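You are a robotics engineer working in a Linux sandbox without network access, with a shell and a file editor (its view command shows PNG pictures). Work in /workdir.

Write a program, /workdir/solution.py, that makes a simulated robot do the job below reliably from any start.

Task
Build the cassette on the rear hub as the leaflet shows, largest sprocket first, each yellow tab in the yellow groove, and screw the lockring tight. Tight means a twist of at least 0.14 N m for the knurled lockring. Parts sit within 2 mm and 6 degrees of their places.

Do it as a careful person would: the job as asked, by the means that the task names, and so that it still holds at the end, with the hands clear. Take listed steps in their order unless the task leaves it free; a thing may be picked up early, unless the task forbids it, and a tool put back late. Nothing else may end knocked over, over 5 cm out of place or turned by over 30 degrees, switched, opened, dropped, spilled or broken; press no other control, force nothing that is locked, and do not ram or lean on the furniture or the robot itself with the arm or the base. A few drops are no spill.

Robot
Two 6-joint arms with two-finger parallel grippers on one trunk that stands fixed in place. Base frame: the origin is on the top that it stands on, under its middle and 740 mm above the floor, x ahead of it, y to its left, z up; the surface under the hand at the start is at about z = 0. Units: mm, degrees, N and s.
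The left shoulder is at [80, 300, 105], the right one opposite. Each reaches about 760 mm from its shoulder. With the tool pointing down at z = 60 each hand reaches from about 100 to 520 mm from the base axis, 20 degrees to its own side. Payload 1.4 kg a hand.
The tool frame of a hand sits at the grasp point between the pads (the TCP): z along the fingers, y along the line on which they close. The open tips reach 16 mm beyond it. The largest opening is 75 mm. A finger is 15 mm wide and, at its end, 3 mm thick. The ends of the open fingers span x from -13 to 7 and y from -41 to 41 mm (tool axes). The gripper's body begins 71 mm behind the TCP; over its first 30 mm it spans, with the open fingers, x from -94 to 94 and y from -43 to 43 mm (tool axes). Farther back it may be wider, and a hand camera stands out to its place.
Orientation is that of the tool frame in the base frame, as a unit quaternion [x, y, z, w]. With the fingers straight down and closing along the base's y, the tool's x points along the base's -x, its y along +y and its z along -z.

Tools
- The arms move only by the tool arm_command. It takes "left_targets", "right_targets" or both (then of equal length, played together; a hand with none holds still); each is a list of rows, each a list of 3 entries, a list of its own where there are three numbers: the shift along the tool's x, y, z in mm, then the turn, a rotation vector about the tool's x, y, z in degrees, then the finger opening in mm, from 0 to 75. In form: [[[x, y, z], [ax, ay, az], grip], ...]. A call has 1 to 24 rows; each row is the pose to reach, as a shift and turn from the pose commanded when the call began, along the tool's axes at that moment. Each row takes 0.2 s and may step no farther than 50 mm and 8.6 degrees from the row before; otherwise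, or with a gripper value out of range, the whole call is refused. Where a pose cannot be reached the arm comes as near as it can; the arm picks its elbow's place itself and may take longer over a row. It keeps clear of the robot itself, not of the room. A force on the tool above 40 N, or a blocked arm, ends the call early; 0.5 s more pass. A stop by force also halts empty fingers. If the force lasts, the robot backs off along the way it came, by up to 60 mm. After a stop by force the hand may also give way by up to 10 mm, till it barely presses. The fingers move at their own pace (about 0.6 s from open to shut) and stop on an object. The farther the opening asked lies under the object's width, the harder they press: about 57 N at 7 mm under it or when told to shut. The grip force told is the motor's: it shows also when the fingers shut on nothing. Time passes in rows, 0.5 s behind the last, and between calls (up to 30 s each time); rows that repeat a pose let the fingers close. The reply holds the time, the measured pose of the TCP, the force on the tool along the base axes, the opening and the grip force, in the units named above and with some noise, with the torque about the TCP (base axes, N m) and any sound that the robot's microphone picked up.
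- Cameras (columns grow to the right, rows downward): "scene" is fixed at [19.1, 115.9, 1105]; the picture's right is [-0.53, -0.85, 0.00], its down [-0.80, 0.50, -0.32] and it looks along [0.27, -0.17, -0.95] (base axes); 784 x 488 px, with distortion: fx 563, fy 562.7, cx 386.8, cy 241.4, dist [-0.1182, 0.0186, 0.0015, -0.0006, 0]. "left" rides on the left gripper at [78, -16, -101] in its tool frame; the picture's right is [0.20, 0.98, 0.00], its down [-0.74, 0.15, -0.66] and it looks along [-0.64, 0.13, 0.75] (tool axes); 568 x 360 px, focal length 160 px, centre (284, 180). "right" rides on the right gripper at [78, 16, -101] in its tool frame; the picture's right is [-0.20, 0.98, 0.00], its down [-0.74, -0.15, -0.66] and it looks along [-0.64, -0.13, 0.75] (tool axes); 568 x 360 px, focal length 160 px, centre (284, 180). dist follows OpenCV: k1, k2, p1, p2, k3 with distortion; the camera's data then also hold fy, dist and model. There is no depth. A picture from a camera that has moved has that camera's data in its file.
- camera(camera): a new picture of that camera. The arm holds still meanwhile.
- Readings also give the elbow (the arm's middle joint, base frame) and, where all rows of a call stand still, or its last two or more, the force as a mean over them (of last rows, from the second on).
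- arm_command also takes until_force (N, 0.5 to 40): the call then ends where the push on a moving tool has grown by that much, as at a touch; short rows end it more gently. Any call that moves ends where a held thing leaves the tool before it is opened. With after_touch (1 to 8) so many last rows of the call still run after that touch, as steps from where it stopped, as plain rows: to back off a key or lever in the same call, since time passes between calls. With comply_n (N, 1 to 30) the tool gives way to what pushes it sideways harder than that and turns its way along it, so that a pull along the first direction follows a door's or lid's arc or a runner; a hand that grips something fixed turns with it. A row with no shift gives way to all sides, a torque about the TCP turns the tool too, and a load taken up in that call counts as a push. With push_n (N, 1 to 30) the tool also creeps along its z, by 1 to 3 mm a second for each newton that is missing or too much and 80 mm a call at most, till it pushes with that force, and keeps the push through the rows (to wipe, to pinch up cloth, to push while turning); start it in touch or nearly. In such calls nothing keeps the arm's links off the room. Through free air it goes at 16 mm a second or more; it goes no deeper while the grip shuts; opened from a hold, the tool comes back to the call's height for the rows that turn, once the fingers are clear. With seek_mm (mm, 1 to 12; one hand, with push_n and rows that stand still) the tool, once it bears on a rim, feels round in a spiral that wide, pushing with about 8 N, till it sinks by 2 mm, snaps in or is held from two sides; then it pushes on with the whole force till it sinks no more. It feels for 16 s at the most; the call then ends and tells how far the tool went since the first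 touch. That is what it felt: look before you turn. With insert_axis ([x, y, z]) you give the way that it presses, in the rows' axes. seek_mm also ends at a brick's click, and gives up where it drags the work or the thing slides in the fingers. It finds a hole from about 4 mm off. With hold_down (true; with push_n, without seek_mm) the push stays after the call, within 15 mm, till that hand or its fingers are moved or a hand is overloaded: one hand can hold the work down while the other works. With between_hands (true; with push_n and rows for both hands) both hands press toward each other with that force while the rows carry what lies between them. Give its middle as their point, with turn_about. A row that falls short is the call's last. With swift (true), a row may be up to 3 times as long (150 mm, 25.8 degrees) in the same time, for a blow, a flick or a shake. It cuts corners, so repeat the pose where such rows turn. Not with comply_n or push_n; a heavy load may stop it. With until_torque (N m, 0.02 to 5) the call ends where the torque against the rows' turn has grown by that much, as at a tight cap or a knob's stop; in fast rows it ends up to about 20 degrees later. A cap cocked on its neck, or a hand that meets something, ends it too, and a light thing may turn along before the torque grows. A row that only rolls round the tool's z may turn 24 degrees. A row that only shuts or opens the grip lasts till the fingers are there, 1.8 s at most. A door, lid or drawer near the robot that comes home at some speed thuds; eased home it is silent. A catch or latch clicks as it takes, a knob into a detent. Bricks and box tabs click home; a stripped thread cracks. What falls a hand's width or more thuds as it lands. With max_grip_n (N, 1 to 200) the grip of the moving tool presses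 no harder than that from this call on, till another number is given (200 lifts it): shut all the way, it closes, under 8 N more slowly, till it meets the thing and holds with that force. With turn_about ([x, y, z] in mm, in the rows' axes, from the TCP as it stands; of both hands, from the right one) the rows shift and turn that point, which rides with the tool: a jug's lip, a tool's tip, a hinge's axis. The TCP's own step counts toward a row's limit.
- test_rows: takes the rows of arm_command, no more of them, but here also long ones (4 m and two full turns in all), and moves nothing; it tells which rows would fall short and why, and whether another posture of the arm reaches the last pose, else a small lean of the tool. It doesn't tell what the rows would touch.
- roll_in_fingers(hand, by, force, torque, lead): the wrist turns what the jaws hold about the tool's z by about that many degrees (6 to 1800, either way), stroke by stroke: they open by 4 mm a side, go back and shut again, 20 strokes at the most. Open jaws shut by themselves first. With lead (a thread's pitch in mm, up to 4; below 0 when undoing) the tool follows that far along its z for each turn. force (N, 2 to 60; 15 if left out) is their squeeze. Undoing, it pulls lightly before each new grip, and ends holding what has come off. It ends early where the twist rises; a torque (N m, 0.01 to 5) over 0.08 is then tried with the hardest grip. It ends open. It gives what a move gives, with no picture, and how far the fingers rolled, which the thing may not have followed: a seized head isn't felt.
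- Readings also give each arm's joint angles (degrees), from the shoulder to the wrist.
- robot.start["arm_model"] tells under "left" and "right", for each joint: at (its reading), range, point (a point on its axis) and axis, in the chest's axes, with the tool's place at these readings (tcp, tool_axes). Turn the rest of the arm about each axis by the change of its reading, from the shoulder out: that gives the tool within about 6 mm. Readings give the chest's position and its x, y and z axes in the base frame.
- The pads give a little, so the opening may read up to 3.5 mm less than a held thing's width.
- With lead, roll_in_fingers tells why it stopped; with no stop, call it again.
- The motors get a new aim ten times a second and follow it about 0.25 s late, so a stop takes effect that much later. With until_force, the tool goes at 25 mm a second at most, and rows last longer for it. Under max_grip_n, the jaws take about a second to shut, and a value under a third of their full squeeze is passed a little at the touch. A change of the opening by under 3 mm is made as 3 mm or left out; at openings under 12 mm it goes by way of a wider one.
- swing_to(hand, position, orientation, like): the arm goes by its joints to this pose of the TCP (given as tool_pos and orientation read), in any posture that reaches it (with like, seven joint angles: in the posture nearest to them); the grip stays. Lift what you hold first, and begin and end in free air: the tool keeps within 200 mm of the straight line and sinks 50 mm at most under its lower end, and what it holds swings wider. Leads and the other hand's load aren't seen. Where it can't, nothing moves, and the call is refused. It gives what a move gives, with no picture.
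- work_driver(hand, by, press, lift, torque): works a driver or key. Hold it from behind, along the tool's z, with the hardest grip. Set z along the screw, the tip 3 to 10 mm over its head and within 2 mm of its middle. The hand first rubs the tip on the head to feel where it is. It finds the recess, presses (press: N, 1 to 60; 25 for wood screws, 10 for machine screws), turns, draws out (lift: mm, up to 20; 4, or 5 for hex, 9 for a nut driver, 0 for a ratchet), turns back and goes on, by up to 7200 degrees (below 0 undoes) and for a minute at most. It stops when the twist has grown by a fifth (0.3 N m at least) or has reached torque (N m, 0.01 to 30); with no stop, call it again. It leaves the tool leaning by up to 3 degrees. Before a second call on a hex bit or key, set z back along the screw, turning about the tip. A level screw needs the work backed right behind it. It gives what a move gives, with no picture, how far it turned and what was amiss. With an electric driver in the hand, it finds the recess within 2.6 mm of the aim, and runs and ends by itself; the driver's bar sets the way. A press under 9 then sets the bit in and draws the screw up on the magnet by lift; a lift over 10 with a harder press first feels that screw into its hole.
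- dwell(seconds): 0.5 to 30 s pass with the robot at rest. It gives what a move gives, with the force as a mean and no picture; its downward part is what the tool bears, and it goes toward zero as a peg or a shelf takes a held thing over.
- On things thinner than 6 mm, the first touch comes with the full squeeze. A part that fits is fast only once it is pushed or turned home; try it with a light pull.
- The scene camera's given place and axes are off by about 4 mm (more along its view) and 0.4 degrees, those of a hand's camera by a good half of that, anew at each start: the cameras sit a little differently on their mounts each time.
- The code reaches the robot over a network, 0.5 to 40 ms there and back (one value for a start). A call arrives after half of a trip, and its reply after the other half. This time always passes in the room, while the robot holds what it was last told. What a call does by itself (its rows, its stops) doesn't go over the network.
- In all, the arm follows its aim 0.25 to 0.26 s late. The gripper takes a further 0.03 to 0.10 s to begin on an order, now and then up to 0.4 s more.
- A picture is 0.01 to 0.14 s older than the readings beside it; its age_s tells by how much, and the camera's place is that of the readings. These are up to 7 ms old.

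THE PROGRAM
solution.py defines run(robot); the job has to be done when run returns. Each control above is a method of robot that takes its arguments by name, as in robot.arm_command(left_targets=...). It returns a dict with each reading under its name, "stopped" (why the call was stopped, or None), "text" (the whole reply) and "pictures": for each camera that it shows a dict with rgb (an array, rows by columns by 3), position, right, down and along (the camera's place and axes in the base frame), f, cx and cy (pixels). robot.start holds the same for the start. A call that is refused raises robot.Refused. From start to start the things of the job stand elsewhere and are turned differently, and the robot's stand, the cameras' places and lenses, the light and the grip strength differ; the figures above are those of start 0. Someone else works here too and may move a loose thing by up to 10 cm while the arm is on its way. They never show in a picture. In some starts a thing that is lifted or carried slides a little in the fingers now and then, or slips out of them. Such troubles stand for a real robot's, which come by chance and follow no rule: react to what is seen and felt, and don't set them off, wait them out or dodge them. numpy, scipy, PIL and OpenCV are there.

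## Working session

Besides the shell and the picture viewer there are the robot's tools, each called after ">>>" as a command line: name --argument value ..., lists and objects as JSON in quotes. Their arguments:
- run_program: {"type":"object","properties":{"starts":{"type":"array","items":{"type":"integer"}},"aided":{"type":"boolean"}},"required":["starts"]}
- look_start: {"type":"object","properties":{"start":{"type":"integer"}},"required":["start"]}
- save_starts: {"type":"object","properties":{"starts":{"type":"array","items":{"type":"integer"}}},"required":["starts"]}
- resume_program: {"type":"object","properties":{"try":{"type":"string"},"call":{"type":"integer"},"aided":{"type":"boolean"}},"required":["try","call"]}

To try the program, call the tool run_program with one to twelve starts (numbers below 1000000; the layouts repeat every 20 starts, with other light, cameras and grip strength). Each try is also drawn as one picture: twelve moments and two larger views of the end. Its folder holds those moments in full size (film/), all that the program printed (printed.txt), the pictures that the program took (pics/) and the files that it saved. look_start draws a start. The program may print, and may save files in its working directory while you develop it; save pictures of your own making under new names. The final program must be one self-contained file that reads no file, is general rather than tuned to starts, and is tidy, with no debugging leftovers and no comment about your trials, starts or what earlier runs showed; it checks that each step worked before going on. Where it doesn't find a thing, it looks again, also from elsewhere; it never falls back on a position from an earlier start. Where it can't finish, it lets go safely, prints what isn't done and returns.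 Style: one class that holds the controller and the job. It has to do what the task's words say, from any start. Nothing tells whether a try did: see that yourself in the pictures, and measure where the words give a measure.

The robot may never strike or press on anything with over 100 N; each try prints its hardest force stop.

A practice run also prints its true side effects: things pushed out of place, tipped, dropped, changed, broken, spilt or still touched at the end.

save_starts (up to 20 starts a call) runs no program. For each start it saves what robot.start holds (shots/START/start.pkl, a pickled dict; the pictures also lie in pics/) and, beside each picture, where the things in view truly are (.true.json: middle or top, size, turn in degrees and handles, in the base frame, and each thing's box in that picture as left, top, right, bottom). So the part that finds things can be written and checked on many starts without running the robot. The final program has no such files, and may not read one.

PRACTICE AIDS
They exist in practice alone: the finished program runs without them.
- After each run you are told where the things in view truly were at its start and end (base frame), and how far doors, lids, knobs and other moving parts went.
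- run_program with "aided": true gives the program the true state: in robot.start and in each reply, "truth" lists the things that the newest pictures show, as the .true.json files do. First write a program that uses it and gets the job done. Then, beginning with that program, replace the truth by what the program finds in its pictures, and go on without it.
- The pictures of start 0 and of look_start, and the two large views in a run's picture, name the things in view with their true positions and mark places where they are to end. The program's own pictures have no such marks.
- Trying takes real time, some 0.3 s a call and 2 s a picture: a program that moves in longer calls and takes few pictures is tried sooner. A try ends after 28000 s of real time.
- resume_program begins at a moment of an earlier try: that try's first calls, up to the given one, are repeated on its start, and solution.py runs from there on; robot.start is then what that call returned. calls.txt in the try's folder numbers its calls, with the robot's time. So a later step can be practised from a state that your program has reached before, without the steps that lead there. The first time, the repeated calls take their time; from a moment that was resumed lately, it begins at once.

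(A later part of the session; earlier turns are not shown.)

View /workdir/tmp/leaf.png

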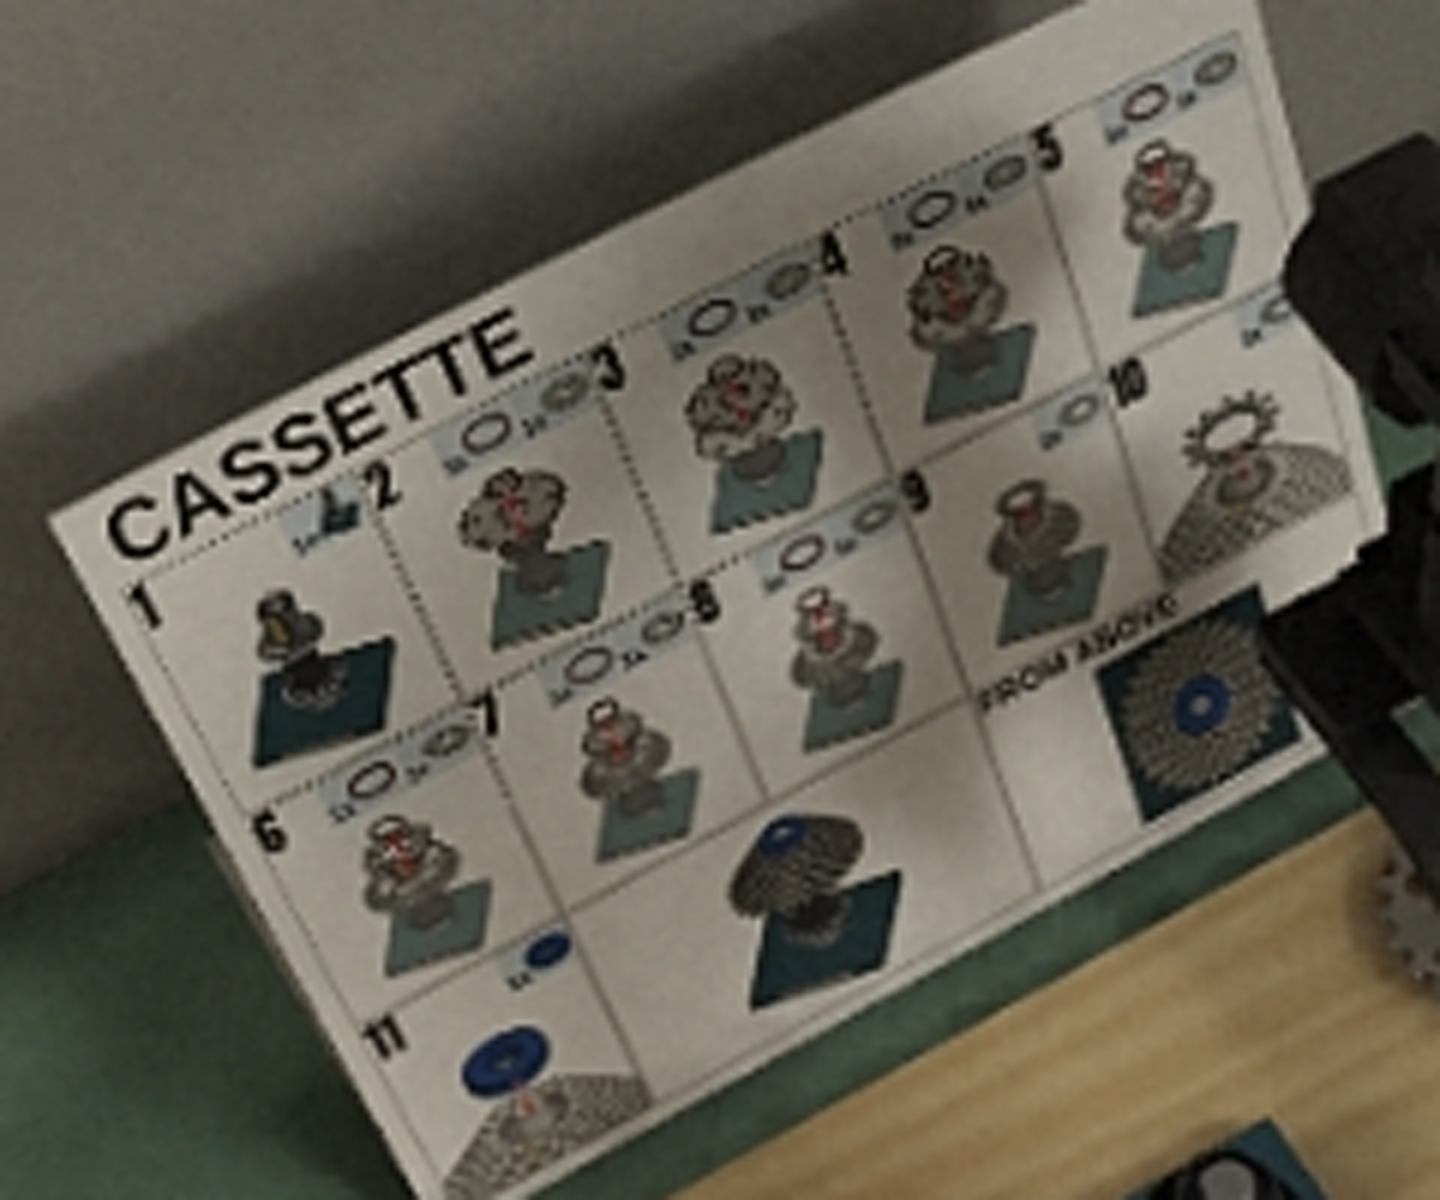

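View /workdir/tmp/board.png

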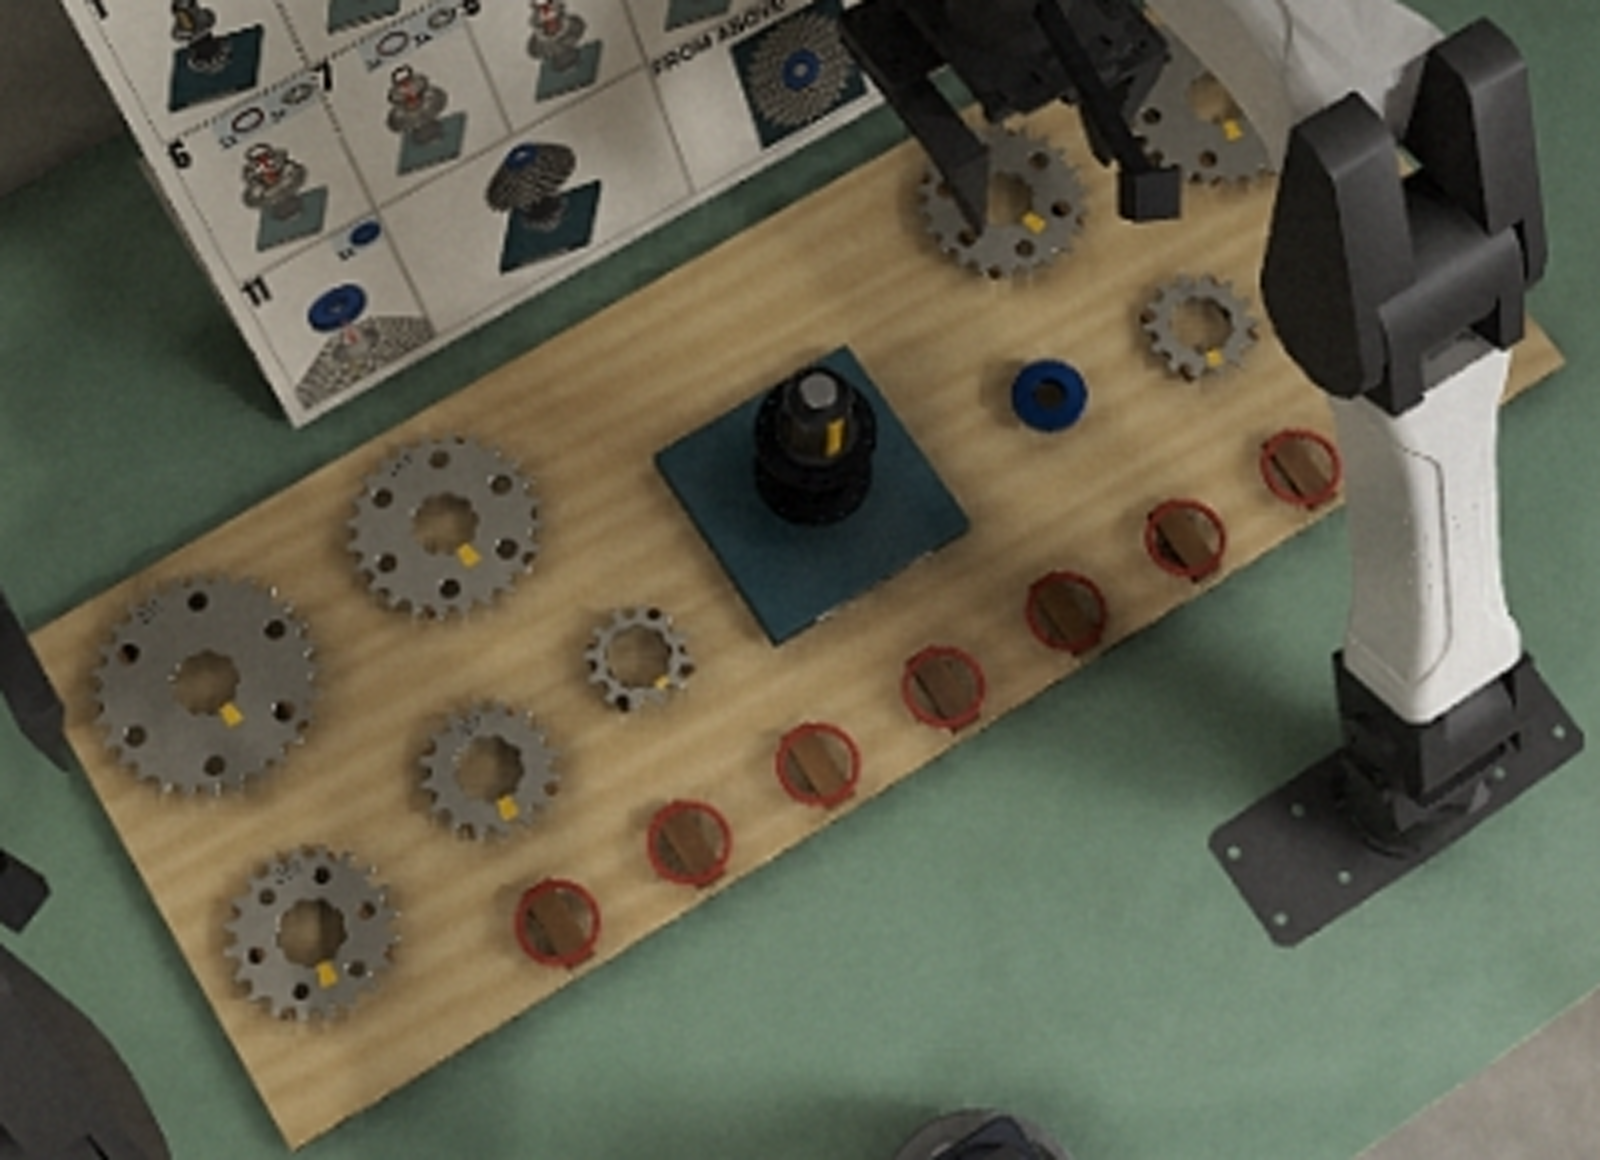

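View /workdir/tmp/m0.png

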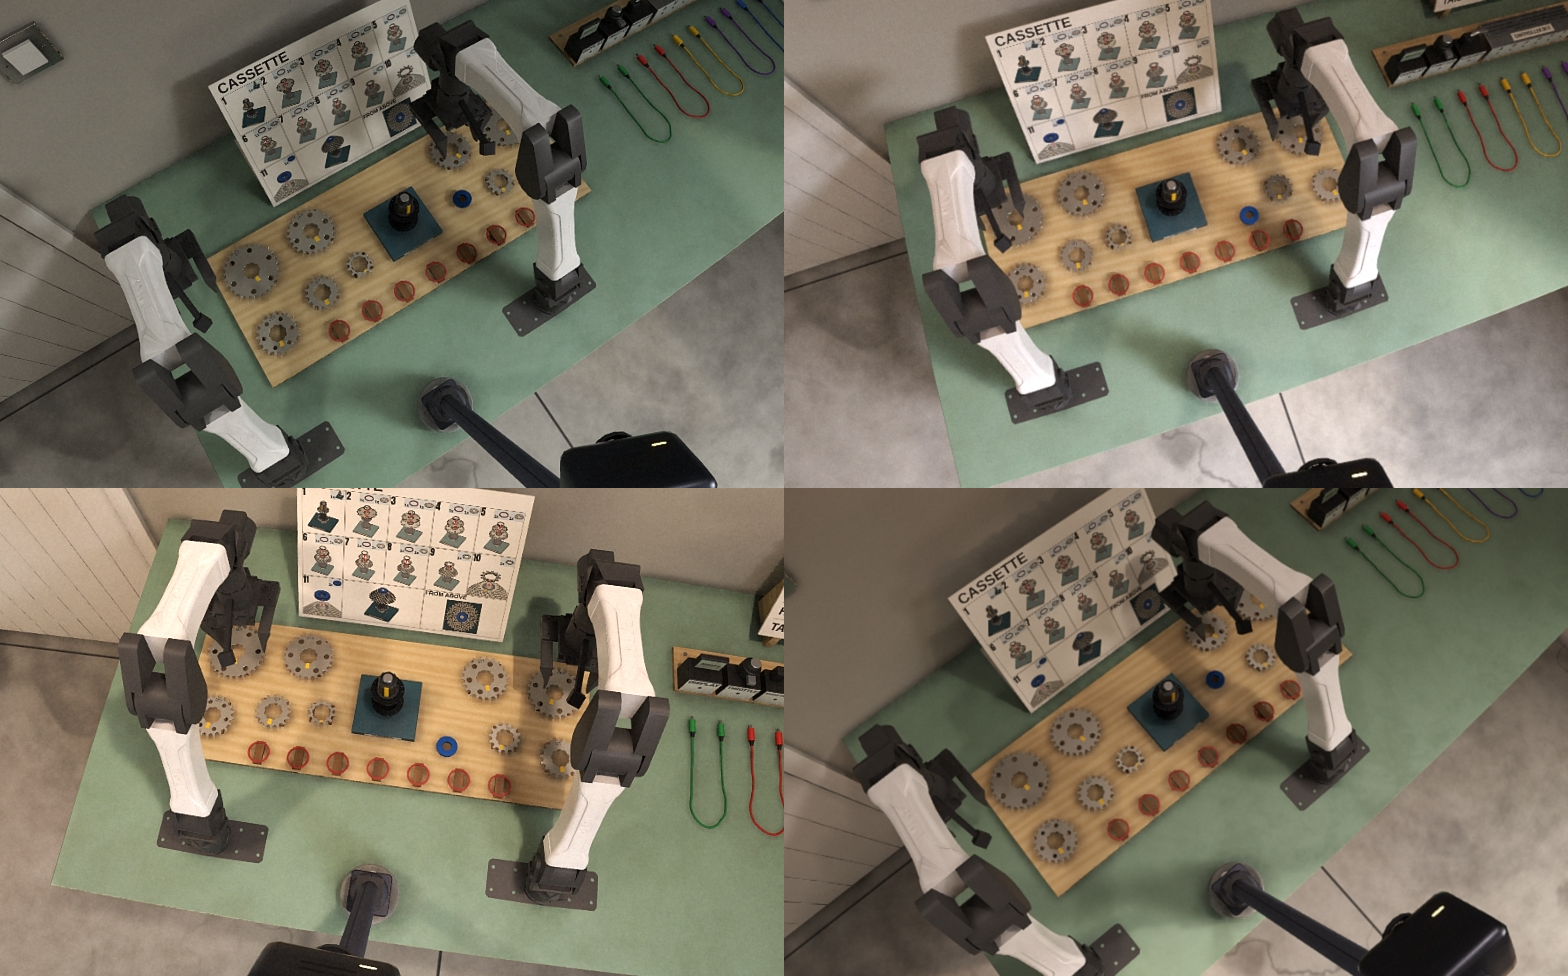

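View /workdir/tmp/m1.png

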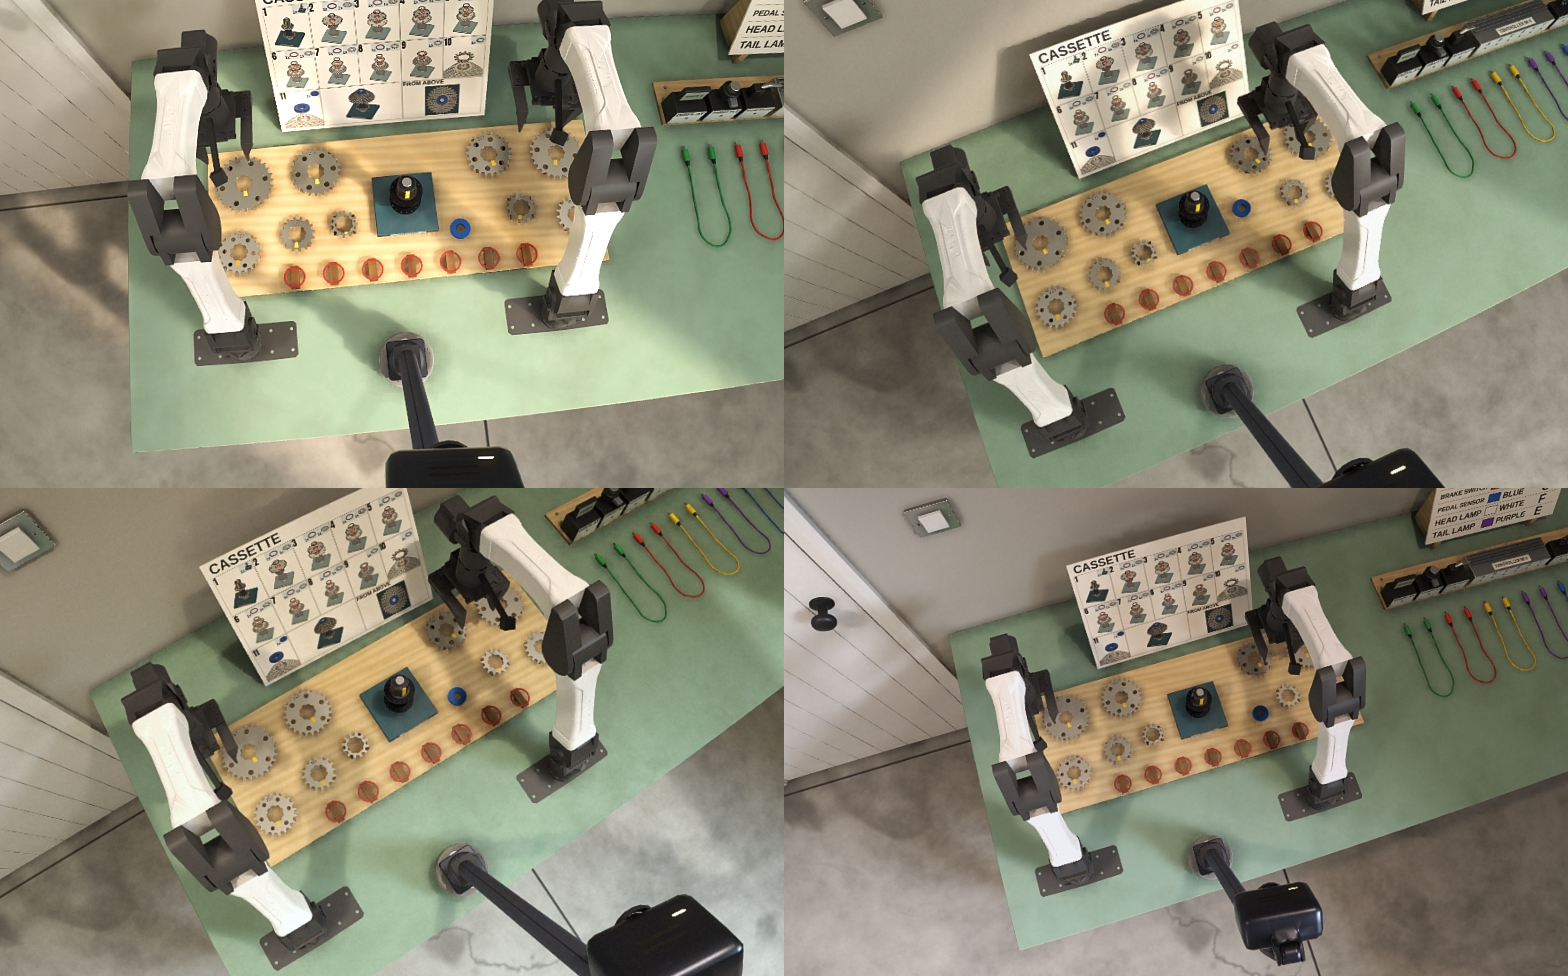

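View /workdir/tmp/m3.png

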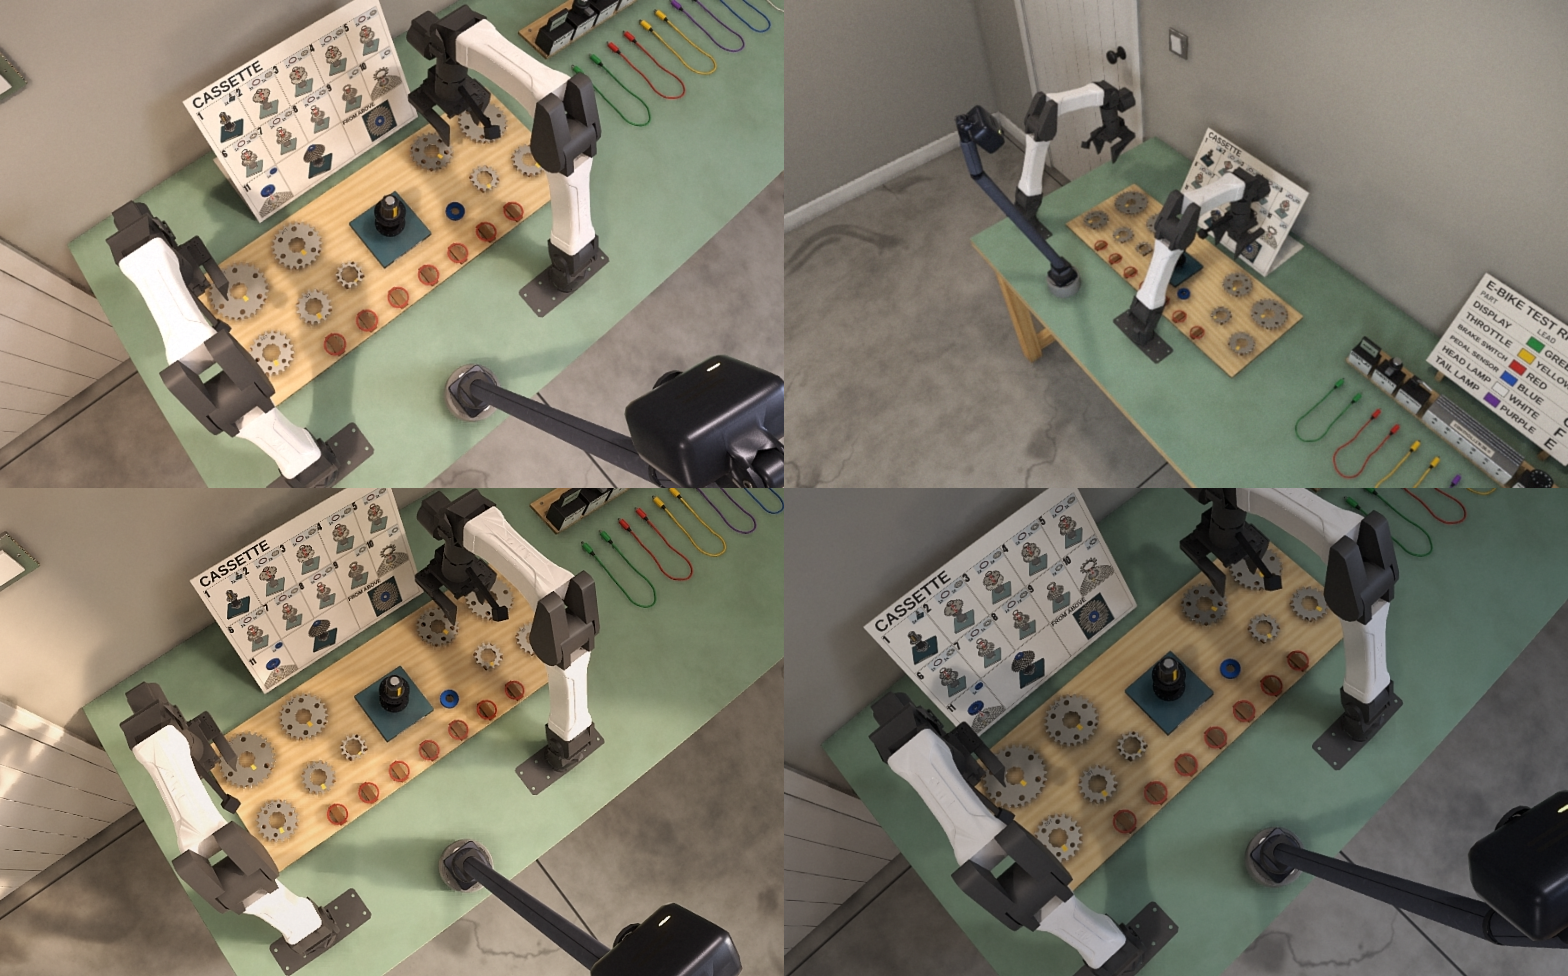

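```bash
cd /workdir; python3 -c "
import json,glob
for i in range(20):
  seen={}
  for c in ['scene','left','right']:
    t=json.load(open(f'shots/{i}/pics/000_{c}.true.json'))
    for x in t['things']:
        if 'sprocket' not in x['name'] and 'spacer' not in x['name']: seen[x['name']]=x
  print(i,seen)
"
```

```text
0 {}
1 {}
2 {}
3 {}
4 {}
5 {}
6 {}
7 {}
8 {}
9 {}
10 {}
11 {}
12 {}
13 {'knurled lockring': {'name': 'knurled lockring', 'centre': [241.0, -278.0, 15.0], 'size': [39.0, 37.0, 12.0], 'yaw': -83.0, 'tilt': 0, 'foot_top_z': [9.0, 21.0]}, 'rear hub': {'name': 'rear hub', 'centre': [300.0, -180.0, 79.0], 'size': [120.0, 120.0, 141.0], 'yaw': -90.0, 'tilt': 0, 'foot_top_z': [9.0, 150.0], 'box': [321, 0, 502, 80]}}
14 {}
15 {}
16 {}
17 {}
18 {}
19 {}
```

```bash
cd /workdir; cat > tmp/kin.py <<'E'
import numpy as np, pickle
from scipy.spatial.transform import Rotation as Rot
def fk(model,q,chest=np.array([0,0,105.])):
    R=np.eye(3); t=np.zeros(3)
    for i in range(7):
        a=np.array(model['axis'][i],float)
        if not a.any(): continue
        a/=np.linalg.norm(a)
        Ri=Rot.from_rotvec(a*np.radians(q[i]-model['at'][i])).as_matrix(); p=np.array(model['point'][i])
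        t=t+R@(p-Ri@p); R=R@Ri
    return R@np.array(model['tcp'])+t+chest, R@np.array(model['tool_axes']).T
def ik(model,p,Rt,q0=None):
    from scipy.optimize import least_squares
    idx=[0,1,3,4,5,6]
    lo=np.array([model['range'][i][0] for i in idx]); hi=np.array([model['range'][i][1] for i in idx])
    def f(x):
        q=np.zeros(7); q[idx]=x
        pp,RR=fk(model,q)
        return np.r_[pp-p,200*Rot.from_matrix(RR@Rt.T).as_rotvec()]
    x0=np.array(model['at'])[idx] if q0 is None else q0
    r=least_squares(f,x0,bounds=(lo,hi))
    return r.x,np.linalg.norm(r.fun)
D=np.diag([-1.,1,-1])
if __name__=='__main__':
    m=pickle.load(open('shots/0/start.pkl','rb'))['arm_model']['right']
    for z in (20,130,165):
      print('z',z)
      for lean in (0,10,20,30,45,60,90):
        ok=[]
        for r in range(100,760,20):
            R=Rot.from_euler('y',-lean,degrees=True).as_matrix()@D
            x,e=ik(m,np.array([60+r,-300,z]),R)
            if e<1: ok.append(r)
        print('  lean',lean,ok[:1],ok[-1:],len(ok))
E
python3 tmp/kin.py
python3 -c "
import pickle,cv2
d=pickle.load(open('shots/4/start.pkl','rb'))['pictures']
import numpy as np
cv2.imwrite('tmp/a.png',cv2.resize(np.vstack([d['right']['rgb'],d['left']['rgb']])[:,:,::-1],None,fx=2.4,fy=2.4,interpolation=cv2.INTER_CUBIC))"
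```

```text
z 20
  lean 0 [100] [460] 19
  lean 10 [100] [500] 21
  lean 20 [100] [540] 23
  lean 30 [100] [580] 25
  lean 45 [140] [660] 27
  lean 60 [260] [700] 23
  lean 90 [500] [740] 13
z 130
  lean 0 [100] [380] 15
  lean 10 [100] [440] 18
  lean 20 [100] [500] 21
  lean 30 [100] [540] 23
  lean 45 [100] [620] 27
  lean 60 [120] [680] 29
  lean 90 [320] [740] 22
z 165
  lean 0 [140] [300] 9
  lean 10 [100] [400] 16
  lean 20 [100] [480] 20
  lean 30 [100] [520] 22
  lean 45 [100] [600] 26
  lean 60 [100] [660] 29
  lean 90 [240] [740] 26
```

View /workdir/tmp/a.png

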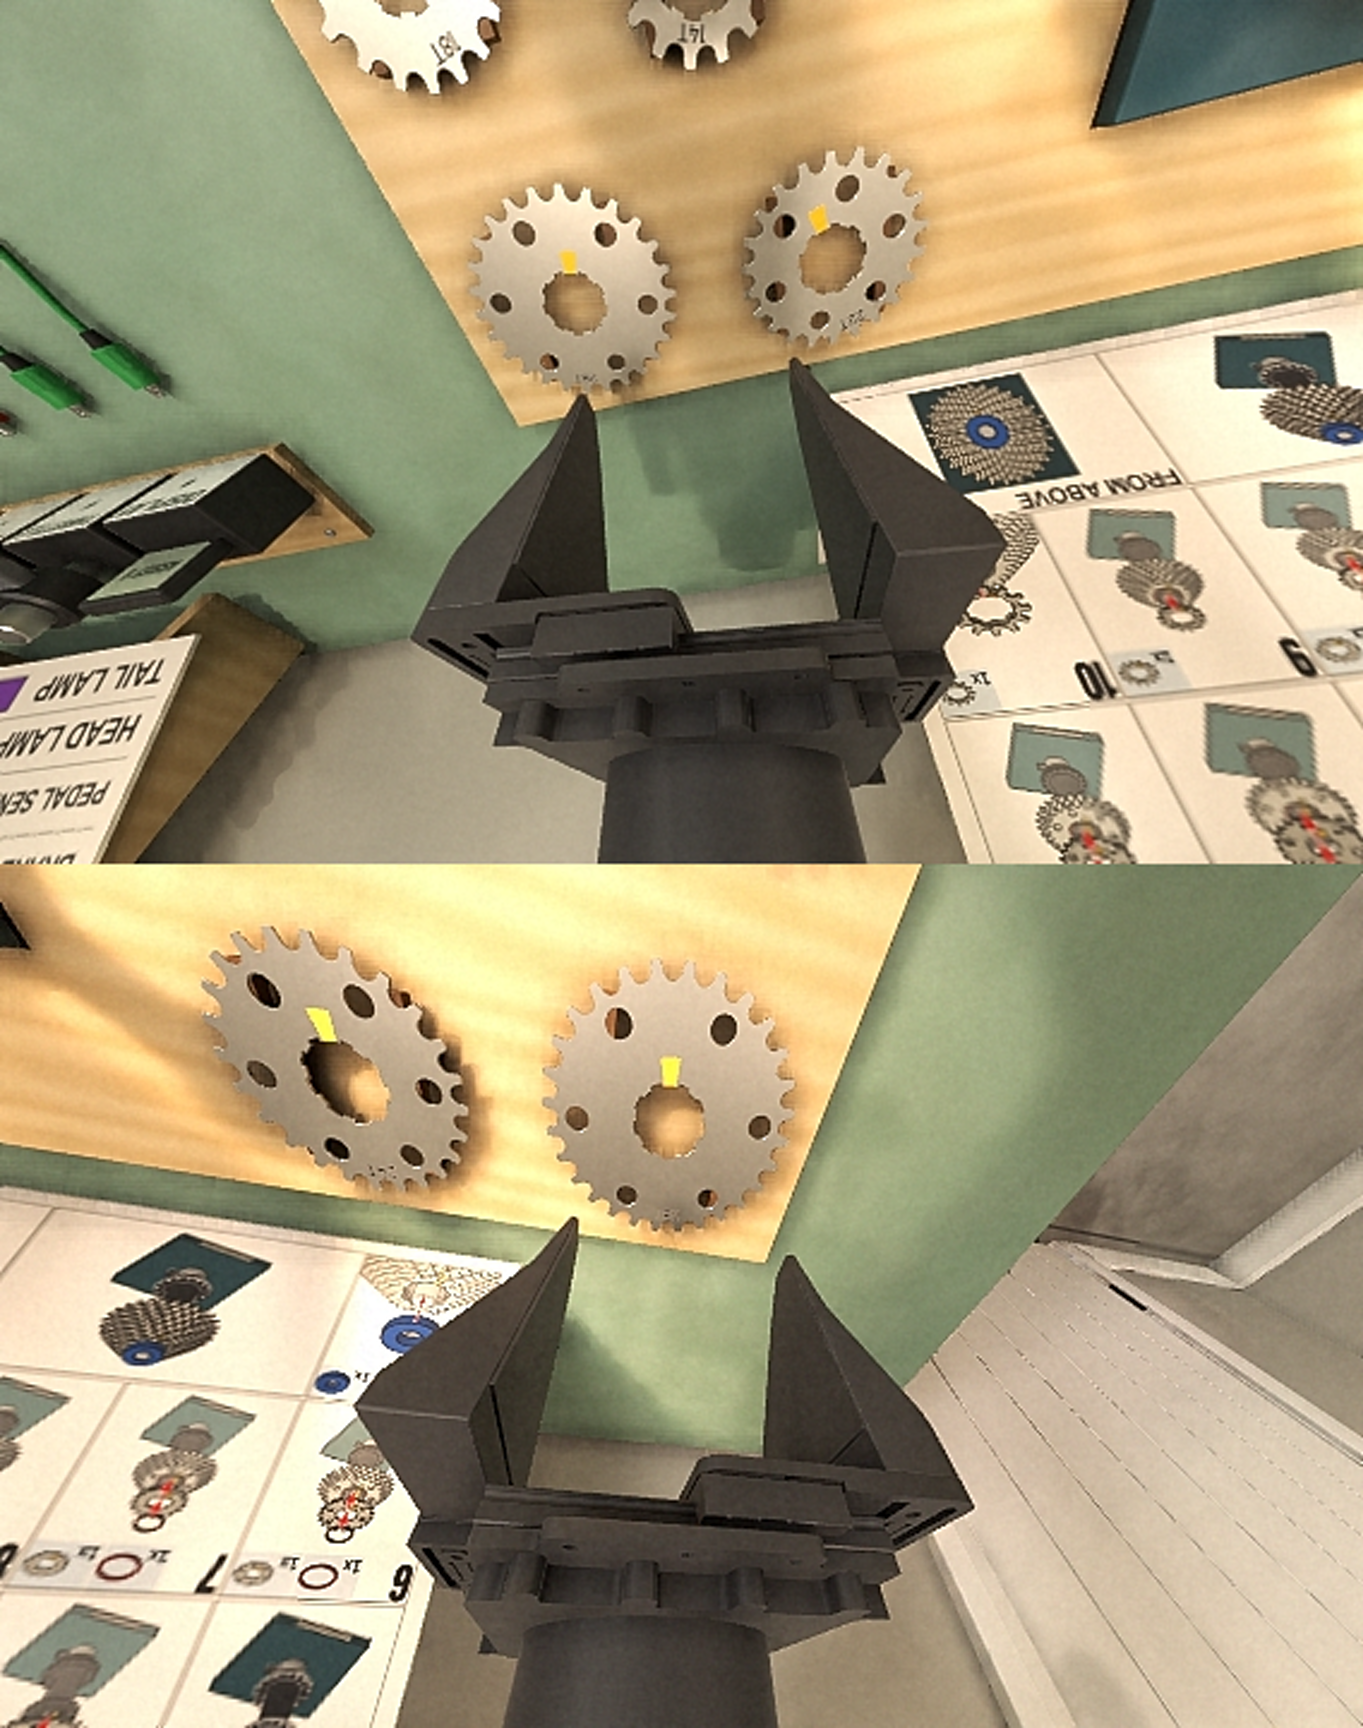

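```bash
cd /workdir; cat > tmp/lib0.py <<'E'
import numpy as np, pickle
from scipy.spatial.transform import Rotation as Rot, Slerp
D=np.diag([-1.,1,-1])
def ori(yaw=0,lean=0,spin=0,side=0):
    return Rot.from_euler('z',yaw,degrees=True).as_matrix()@Rot.from_euler('y',-lean,degrees=True).as_matrix()@Rot.from_euler('x',side,degrees=True).as_matrix()@D@Rot.from_euler('z',spin,degrees=True).as_matrix()
class X:
    def __init__(s,robot):
        s.r=robot; s.last=robot.start; s.cmd={}; s.grip={}; s.log=[]; s.n=0
        for h in ('left','right'):
            s.cmd[h]=s.pose(h); s.grip[h]=75
    def pose(s,h):
        return np.array(s.last[h+'_tool_pos'],float),Rot.from_quat(s.last[h+'_orientation']).as_matrix()
    def go(s,h,p,R,grip=None,step=30,astep=7,hold=0,**kw):
        p0,R0=s.cmd[h]; p=np.array(p,float)
        if grip is not None: s.grip[h]=grip
        rv=Rot.from_matrix(R0.T@R).as_rotvec(); d=R0.T@(p-p0)
        n=int(min(24-hold,max(1,np.ceil(np.linalg.norm(d)/step),np.ceil(np.degrees(np.linalg.norm(rv))/astep))))
        rows=[[list(d*k/n),list(np.degrees(rv)*k/n),s.grip[h]] for k in range(1,n+1)]
        rows+=[rows[-1]]*hold
        s.last=s.r.arm_command(**{h+'_targets':rows},**kw); s.cmd[h]=(p,R)
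        pp,RR=s.pose(h)
        print(h,'cmd',p.round(1),'err',(pp-p).round(1),np.degrees(Rot.from_matrix(RR@R.T).as_rotvec()).round(1),'F',s.last[h+'_ft_force'],'w',s.last[h+'_width'],s.last[h+'_finger_force'],'q',s.last[h+'_joint angles'],s.last['stopped'],list(s.last['pictures']))
        return s.last
    def pic(s,c,tag=''):
        r=s.r.camera(camera=c); s.last={**s.last,**r}
        s.log.append((tag,c,r)); pickle.dump(s.log,open('log.pkl','wb'))
        return r['pictures'][c]
E
cat tmp/lib0.py > solution.py; cat >> solution.py <<'E'
def run(robot):
    x=X(robot)
    print(robot.start.keys())
    r=x.go('right',[400,-260,200],ori(0,20)); print(r['text']); print(r.keys())
    r=x.r.camera(camera='right'); print(r['text']); print(r.keys())
    x.go('right',[370,-130,210],ori(30,20)); x.pic('right','hub')
    x.go('right',[350,-130,185],ori(30,20)); x.pic('right','hub')
    x.go('right',[400,-130,185],ori(0,20)); x.pic('right','hub')
    x.go('right',[400,-130,200],ori(0,35)); x.pic('right','hub')
    x.go('right',[330,-260,200],ori(0,20))
    x.go('right',[280,-260,80],ori(0,0)); x.pic('right','spacer')
    x.go('right',[280,-260,60],ori(0,15)); x.pic('right','spacer')
    x.go('right',[380,-330,60],ori(0,15)); x.pic('right','14')
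    x.go('right',[470,-310,60],ori(0,15)); x.pic('right','22')
    x.go('left',[470,185,60],ori(-10,15)); x.pic('left','28')
    x.go('left',[360,20,60],ori(-30,15)); x.pic('left','12')
    x.pic('scene')
E
```

```text
(no output)
```

>>> run_program --starts '[0]' --aided true

```text
start 0: the program ran to its end; ended at 18 s after 24 calls; force stops 0; side effects: none; picture: runs/002_start0/film.png
truly, at the start (base frame, mm): twenty eight tooth sprocket middle [425.0, 185.0, 17.0], turned -82.0 degrees; cassette spacer middle [226.0, 94.0, 17.0], turned -90.0 degrees; twenty six tooth sprocket middle [428.0, -448.0, 17.0], turned -104.0 degrees; cassette spacer middle [226.0, 19.0, 17.0], turned -90.0 degrees; twenty four tooth sprocket middle [435.0, 40.0, 17.0], turned -85.0 degrees; cassette spacer middle [226.0, -56.0, 17.0], turned -90.0 degrees; twenty two tooth sprocket middle [438.0, -310.0, 17.0], turned -73.0 degrees; cassette spacer middle [226.0, -131.0, 17.0], turned -90.0 degrees; twenty tooth sprocket middle [285.0, 200.0, 17.0], turned -99.0 degrees; cassette spacer middle [226.0, -206.0, 17.0], turned -90.0 degrees; eighteen tooth sprocket middle [295.0, -465.0, 17.0], turned -78.0 degrees; cassette spacer middle [226.0, -281.0, 17.0], turned -90.0 degrees; sixteen tooth sprocket middle [310.0, 85.0, 17.0], turned -96.0 degrees; cassette spacer middle [226.0, -356.0, 17.0], turned -90.0 degrees; fourteen tooth sprocket middle [320.0, -358.0, 17.0], turned -106.0 degrees; twelve tooth sprocket middle [320.0, -8.0, 18.0], turned -80.0 degrees
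truly, at the end (base frame, mm): twenty eight tooth sprocket middle [425.0, 185.0, 17.0], turned -82.0 degrees; cassette spacer middle [226.0, 94.0, 17.0], turned -90.0 degrees; twenty six tooth sprocket middle [428.0, -448.0, 17.0], turned -104.0 degrees; cassette spacer middle [226.0, 19.0, 17.0], turned -90.0 degrees; twenty four tooth sprocket middle [435.0, 40.0, 17.0], turned -85.0 degrees; cassette spacer middle [226.0, -56.0, 17.0], turned -90.0 degrees; twenty two tooth sprocket middle [438.0, -310.0, 17.0], turned -73.0 degrees; cassette spacer middle [226.0, -131.0, 17.0], turned -90.0 degrees; twenty tooth sprocket middle [285.0, 200.0, 17.0], turned -99.0 degrees; cassette spacer middle [226.0, -206.0, 17.0], turned -90.0 degrees; eighteen tooth sprocket middle [295.0, -465.0, 17.0], turned -78.0 degrees; cassette spacer middle [226.0, -281.0, 17.0], turned -90.0 degrees; sixteen tooth sprocket middle [310.0, 85.0, 17.0], turned -96.0 degrees; cassette spacer middle [226.0, -356.0, 17.0], turned -90.0 degrees; fourteen tooth sprocket middle [320.0, -358.0, 17.0], turned -106.0 degrees; twelve tooth sprocket middle [320.0, -8.0, 18.0], turned -80.0 degrees
 [2.4, 1.2, 2.5]
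right_wrist_torque: [-0.02, 0.02, -0.04]
right_width: 74.9
right_finger_force: 0.0
right_joint angles: [6.6, 9.8, 0.0, 76.7, 74.5, 92.1, 6.1]
right_elbow: [124.0, -293.0, 365.0]
right joints allow a turn about the tool's z of: [110.0, -130.0]
chest position: [-0.0, 0.1, 104.9]
chest axes: [[1.0, 0.0, 0.0], [0.0, 1.0, 0.0], [0.0, 0.0, 1.0]]
dict_keys(['stopped', 'text', 'clock', 'left_tool_pos', 'left_orientation', 'left_ft_force', 'left_wrist_torque', 'left_width', 'left_finger_force', 'left_joint angles', 'left_elbow', 'right_tool_pos', 'right_orientation', 'right_ft_force', 'right_wrist_torque', 'right_width', 'right_finger_force', 'right_joint angles', 'right_elbow', "right joints allow a turn about the tool's z of", 'chest position', 'chest axes', 'truth', 'pictures'])
taken
dict_keys(['stopped', 'text', 'taken', 'truth', 'pictures'])
right cmd [ 370. -130.  210.] err [ 1.2 -3.   1.7] [-0.1 -0.3 -1. ] F [-1.8, -0.8, -1.0] w 74.9 0.0 q [28.3, 12.0, 0.0, 71.0, 76.7, 89.9, -0.7] None []
right cmd [ 350. -130.  185.] err [ 2.3 -1.4 -1.1] [-0.4  0.7 -0.2] F [2.0, 1.1, 1.5] w 74.9 0.1 q [30.0, 7.5, 0.0, 82.8, 70.4, 90.1, 0.1] None []
right cmd [ 400. -130.  185.] err [-0.8  2.2  0.2] [ 0.3 -0.3  1.1] F [-2.0, -0.3, -2.2] w 74.9 0.1 q [28.0, 17.5, 0.0, 70.1, 74.0, 98.8, 25.5] None []
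right cmd [ 400. -130.  200.] err [ 0.3 -0.7 -2.8] [0.1 0.8 0. ] F [1.4, 1.9, 0.8] w 74.9 0.0 q [30.8, 5.8, 0.0, 85.2, 58.7, 106.7, 26.4] None []
right cmd [ 330. -260.  200.] err [ 3.8  2.  -0.3] [-0.1 -0.1 -0.1] F [-1.1, 0.8, -0.6] w 74.9 0.0 q [9.3, -5.6, 0.0, 92.6, 73.0, 93.3, 8.8] None []
right cmd [ 280. -260.   80.] err [1.2 1.4 5.1] [-0.3 -0.5  0.1] F [0.5, 0.0, 0.2] w 74.9 0.0 q [9.1, -0.5, 0.0, 114.1, 66.0, 90.4, 9.0] None []
right cmd [ 280. -260.   60.] err [-0.7 -0.3  1.2] [-0.2  0.6  0.3] F [1.1, -0.4, 0.9] w 74.9 0.1 q [10.2, -13.0, 0.0, 129.9, 49.0, 92.5, 9.6] None []
right cmd [ 380. -330.   60.] err [-0.5  1.6  0.6] [-0.4 -0.4 -0.4] F [-2.3, 0.5, -1.4] w 74.9 0.1 q [-4.9, 7.6, 0.0, 110.5, 46.5, 89.1, -4.5] None []
right cmd [ 470. -310.   60.] err [-0.5 -0.9  1.5] [ 0.1 -0.7  0. ] F [-3.5, 0.6, -0.7] w 74.9 0.0 q [-1.6, 26.4, 0.0, 85.7, 52.2, 89.4, -1.5] None []
left cmd [470. 185.  60.] err [1.4 1.5 5.5] [-0.6 -0.8 -0.2] F [1.5, 0.2, 0.5] w 74.9 0.1 q [15.2, 30.1, 0.0, 79.2, 54.9, 90.9, 5.0] None []
left cmd [360.  20.  60.] err [-1.2  2.2 -0.8] [-0.1  0.  -0.1] F [-0.4, -0.3, 0.6] w 74.9 0.2 q [42.8, 26.8, 0.0, 85.6, 52.9, 93.1, 12.4] None []
```

```bash
cd /workdir; ls -R runs/002_start0 | head -60; head -40 runs/002_start0/printed.txt; cat runs/002_start0/calls.txt | cut -c1-200 | head -8; cat > tmp/v.py <<'E'
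import sys,cv2,numpy as np
# usage: v.py out scale cols x0,y0,x1,y1 files...
out,sc,cols,box=sys.argv[1],float(sys.argv[2]),int(sys.argv[3]),[int(v) for v in sys.argv[4].split(',')]
ims=[]
for f in sys.argv[5:]:
    im=cv2.imread(f)[box[1]:box[3],box[0]:box[2]]
    im=cv2.resize(im,None,fx=sc,fy=sc,interpolation=cv2.INTER_CUBIC)
    cv2.putText(im,f.split('/')[-1][:-4],(3,14),0,0.5,(255,0,255),1)
    ims.append(im)
H=max(i.shape[0] for i in ims);W=max(i.shape[1] for i in ims)
ims=[cv2.copyMakeBorder(i,0,H-i.shape[0],0,W-i.shape[1],0) for i in ims]
while len(ims)%cols: ims.append(ims[0]*0)
cv2.imwrite(out,np.vstack([np.hstack(ims[i:i+cols]) for i in range(0,len(ims),cols)]))
E
```

```text
runs/002_start0:
calls.txt
film
film.png
log.pkl
pics
printed.txt
solution.py

runs/002_start0/film:
00_0s.png
01_0s.png
02_6s.png
03_6s.png
04_11s.png
05_11s.png
06_18s.png
07_18s.png
08_18s.png
09_18s.png
10_18s.png
11_18s.png

runs/002_start0/pics:
000_left.json
000_left.png
000_right.json
000_right.png
000_scene.json
000_scene.png
002_right.json
002_right.png
004_right.json
004_right.png
006_right.json
006_right.png
009_right.json
009_right.png
011_right.json
011_right.png
014_right.json
014_right.png
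017_right.json
017_right.png
019_right.json
019_right.png
021_right.json
021_right.png
023_left.json
023_left.png
026_left.json
026_left.png
027_scene.json
027_scene.png
dict_keys(['stopped', 'text', 'clock', 'left_tool_pos', 'left_orientation', 'left_ft_force', 'left_wrist_torque', 'left_width', 'left_finger_force', 'left_joint angles', 'left_elbow', 'right_tool_pos', 'right_orientation', 'right_ft_force', 'right_wrist_torque', 'right_width', 'right_finger_force', 'right_joint angles', 'right_elbow', 'chest position', 'chest axes', 'truth', 'pictures', 'arm_model'])
right cmd [ 400. -260.  200.] err [ 0.5 -2.  -1.4] [0.1 0.9 0.1] F [2.4, 1.2, 2.5] w 74.9 0.0 q [6.6, 9.8, 0.0, 76.7, 74.5, 92.1, 6.1] None []
clock: 1.5
left_tool_pos: [396.6, 294.7, 112.9]
left_orientation: [-0.001, 1.0, -0.003, -0.009]
left_ft_force: [-0.1, 0.9, 0.1]
left_wrist_torque: [-0.01, 0.02, -0.01]
left_width: 74.9
left_finger_force: 0.1
left_joint angles: [0.6, 25.3, 0.0, 76.5, 79.1, 89.5, 0.7]
left_elbow: [192.9, 299.1, 344.1]
right_tool_pos: [400.5, -262.0, 198.6]
right_orientation: [-0.001, 0.986, 0.001, 0.166]
right_ft_force: [2.4, 1.2, 2.5]
right_wrist_torque: [-0.02, 0.02, -0.04]
right_width: 74.9
right_finger_force: 0.0
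right_joint angles: [6.6, 9.8, 0.0, 76.7, 74.5, 92.1, 6.1]
right_elbow: [124.0, -293.0, 365.0]
right joints allow a turn about the tool's z of: [110.0, -130.0]
chest position: [-0.0, 0.1, 104.9]
chest axes: [[1.0, 0.0, 0.0], [0.0, 1.0, 0.0], [0.0, 0.0, 1.0]]
dict_keys(['stopped', 'text', 'clock', 'left_tool_pos', 'left_orientation', 'left_ft_force', 'left_wrist_torque', 'left_width', 'left_finger_force', 'left_joint angles', 'left_elbow', 'right_tool_pos', 'right_orientation', 'right_ft_force', 'right_wrist_torque', 'right_width', 'right_finger_force', 'right_joint angles', 'right_elbow', "right joints allow a turn about the tool's z of", 'chest position', 'chest axes', 'truth', 'pictures'])
taken
dict_keys(['stopped', 'text', 'taken', 'truth', 'pictures'])
right cmd [ 370. -130.  210.] err [ 1.2 -3.   1.7] [-0.1 -0.3 -1. ] F [-1.8, -0.8, -1.0] w 74.9 0.0 q [28.3, 12.0, 0.0, 71.0, 76.7, 89.9, -0.7] None []
right cmd [ 350. -130.  185.] err [ 2.3 -1.4 -1.1] [-0.4  0.7 -0.2] F [2.0, 1.1, 1.5] w 74.9 0.1 q [30.0, 7.5, 0.0, 82.8, 70.4, 90.1, 0.1] None []
right cmd [ 400. -130.  185.] err [-0.8  2.2  0.2] [ 0.3 -0.3  1.1] F [-2.0, -0.3, -2.2] w 74.9 0.1 q [28.0, 17.5, 0.0, 70.1, 74.0, 98.8, 25.5] None []
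right cmd [ 400. -130.  200.] err [ 0.3 -0.7 -2.8] [0.1 0.8 0. ] F [1.4, 1.9, 0.8] w 74.9 0.0 q [30.8, 5.8, 0.0, 85.2, 58.7, 106.7, 26.4] None []
right cmd [ 330. -260.  200.] err [ 3.8  2.  -0.3] [-0.1 -0.1 -0.1] F [-1.1, 0.8, -0.6] w 74.9 0.0 q [9.3, -5.6, 0.0, 92.6, 73.0, 93.3, 8.8] None []
right cmd [ 280. -260.   80.] err [1.2 1.4 5.1] [-0.3 -0.5  0.1] F [0.5, 0.0, 0.2] w 74.9 0.0 q [9.1, -0.5, 0.0, 114.1, 66.0, 90.4, 9.0] None []
right cmd [ 280. -260.   60.] err [-0.7 -0.3  1.2] [-0.2  0.6  0.3] F [1.1, -0.4, 0.9] w 74.9 0.1 q [10.2, -13.0, 0.0, 129.9, 49.0, 92.5, 9.6] None []
right cmd [ 380. -330.   60.] err [-0.5  1.6  0.6] [-0.4 -0.4 -0.4] F [-2.3, 0.5, -1.4] w 74.9 0.1 q [-4.9, 7.6, 0.0, 110.5, 46.5, 89.1, -4.5] None []
right cmd [ 470. -310.   60.] err [-0.5 -0.9  1.5] [ 0.1 -0.7  0. ] F [-3.5, 0.6, -0.7] w 74.9 0.0 q [-1.6, 26.4, 0.0, 85.7, 52.2, 89.4, -1.5] None []
left cmd [470. 185.  60.] err [1.4 1.5 5.5] [-0.6 -0.8 -0.2] F [1.5, 0.2, 0.5] w 74.9 0.1 q [15.2, 30.1, 0.0, 79.2, 54.9, 90.9, 5.0] None []
left cmd [360.  20.  60.] err [-1.2  2.2 -0.8] [-0.1  0.  -0.1] F [-0.4, -0.3, 0.6] w 74.9 0.2 q [42.8, 26.8, 0.0, 85.6, 52.9, 93.1, 12.4] None []
1 1.5 s arm_command
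2 1.5 s camera
3 3.0 s arm_command
4 3.1 s camera
5 4.0 s arm_command
6 4.0 s camera
7 5.6 s arm_command
8 5.6 s camera
```

```bash
cd /workdir; P=runs/002_start0/pics; python3 tmp/v.py tmp/a.png 3.5 2 180,0,400,220 $P/004_right.png $P/006_right.png $P/009_right.png $P/011_right.png;  python3 tmp/v.py tmp/b.png 2.4 2 120,0,460,220 $P/014_right.png $P/017_right.png $P/019_right.png $P/021_right.png $P/023_left.png $P/026_left.png
```

```text
(no output)
```

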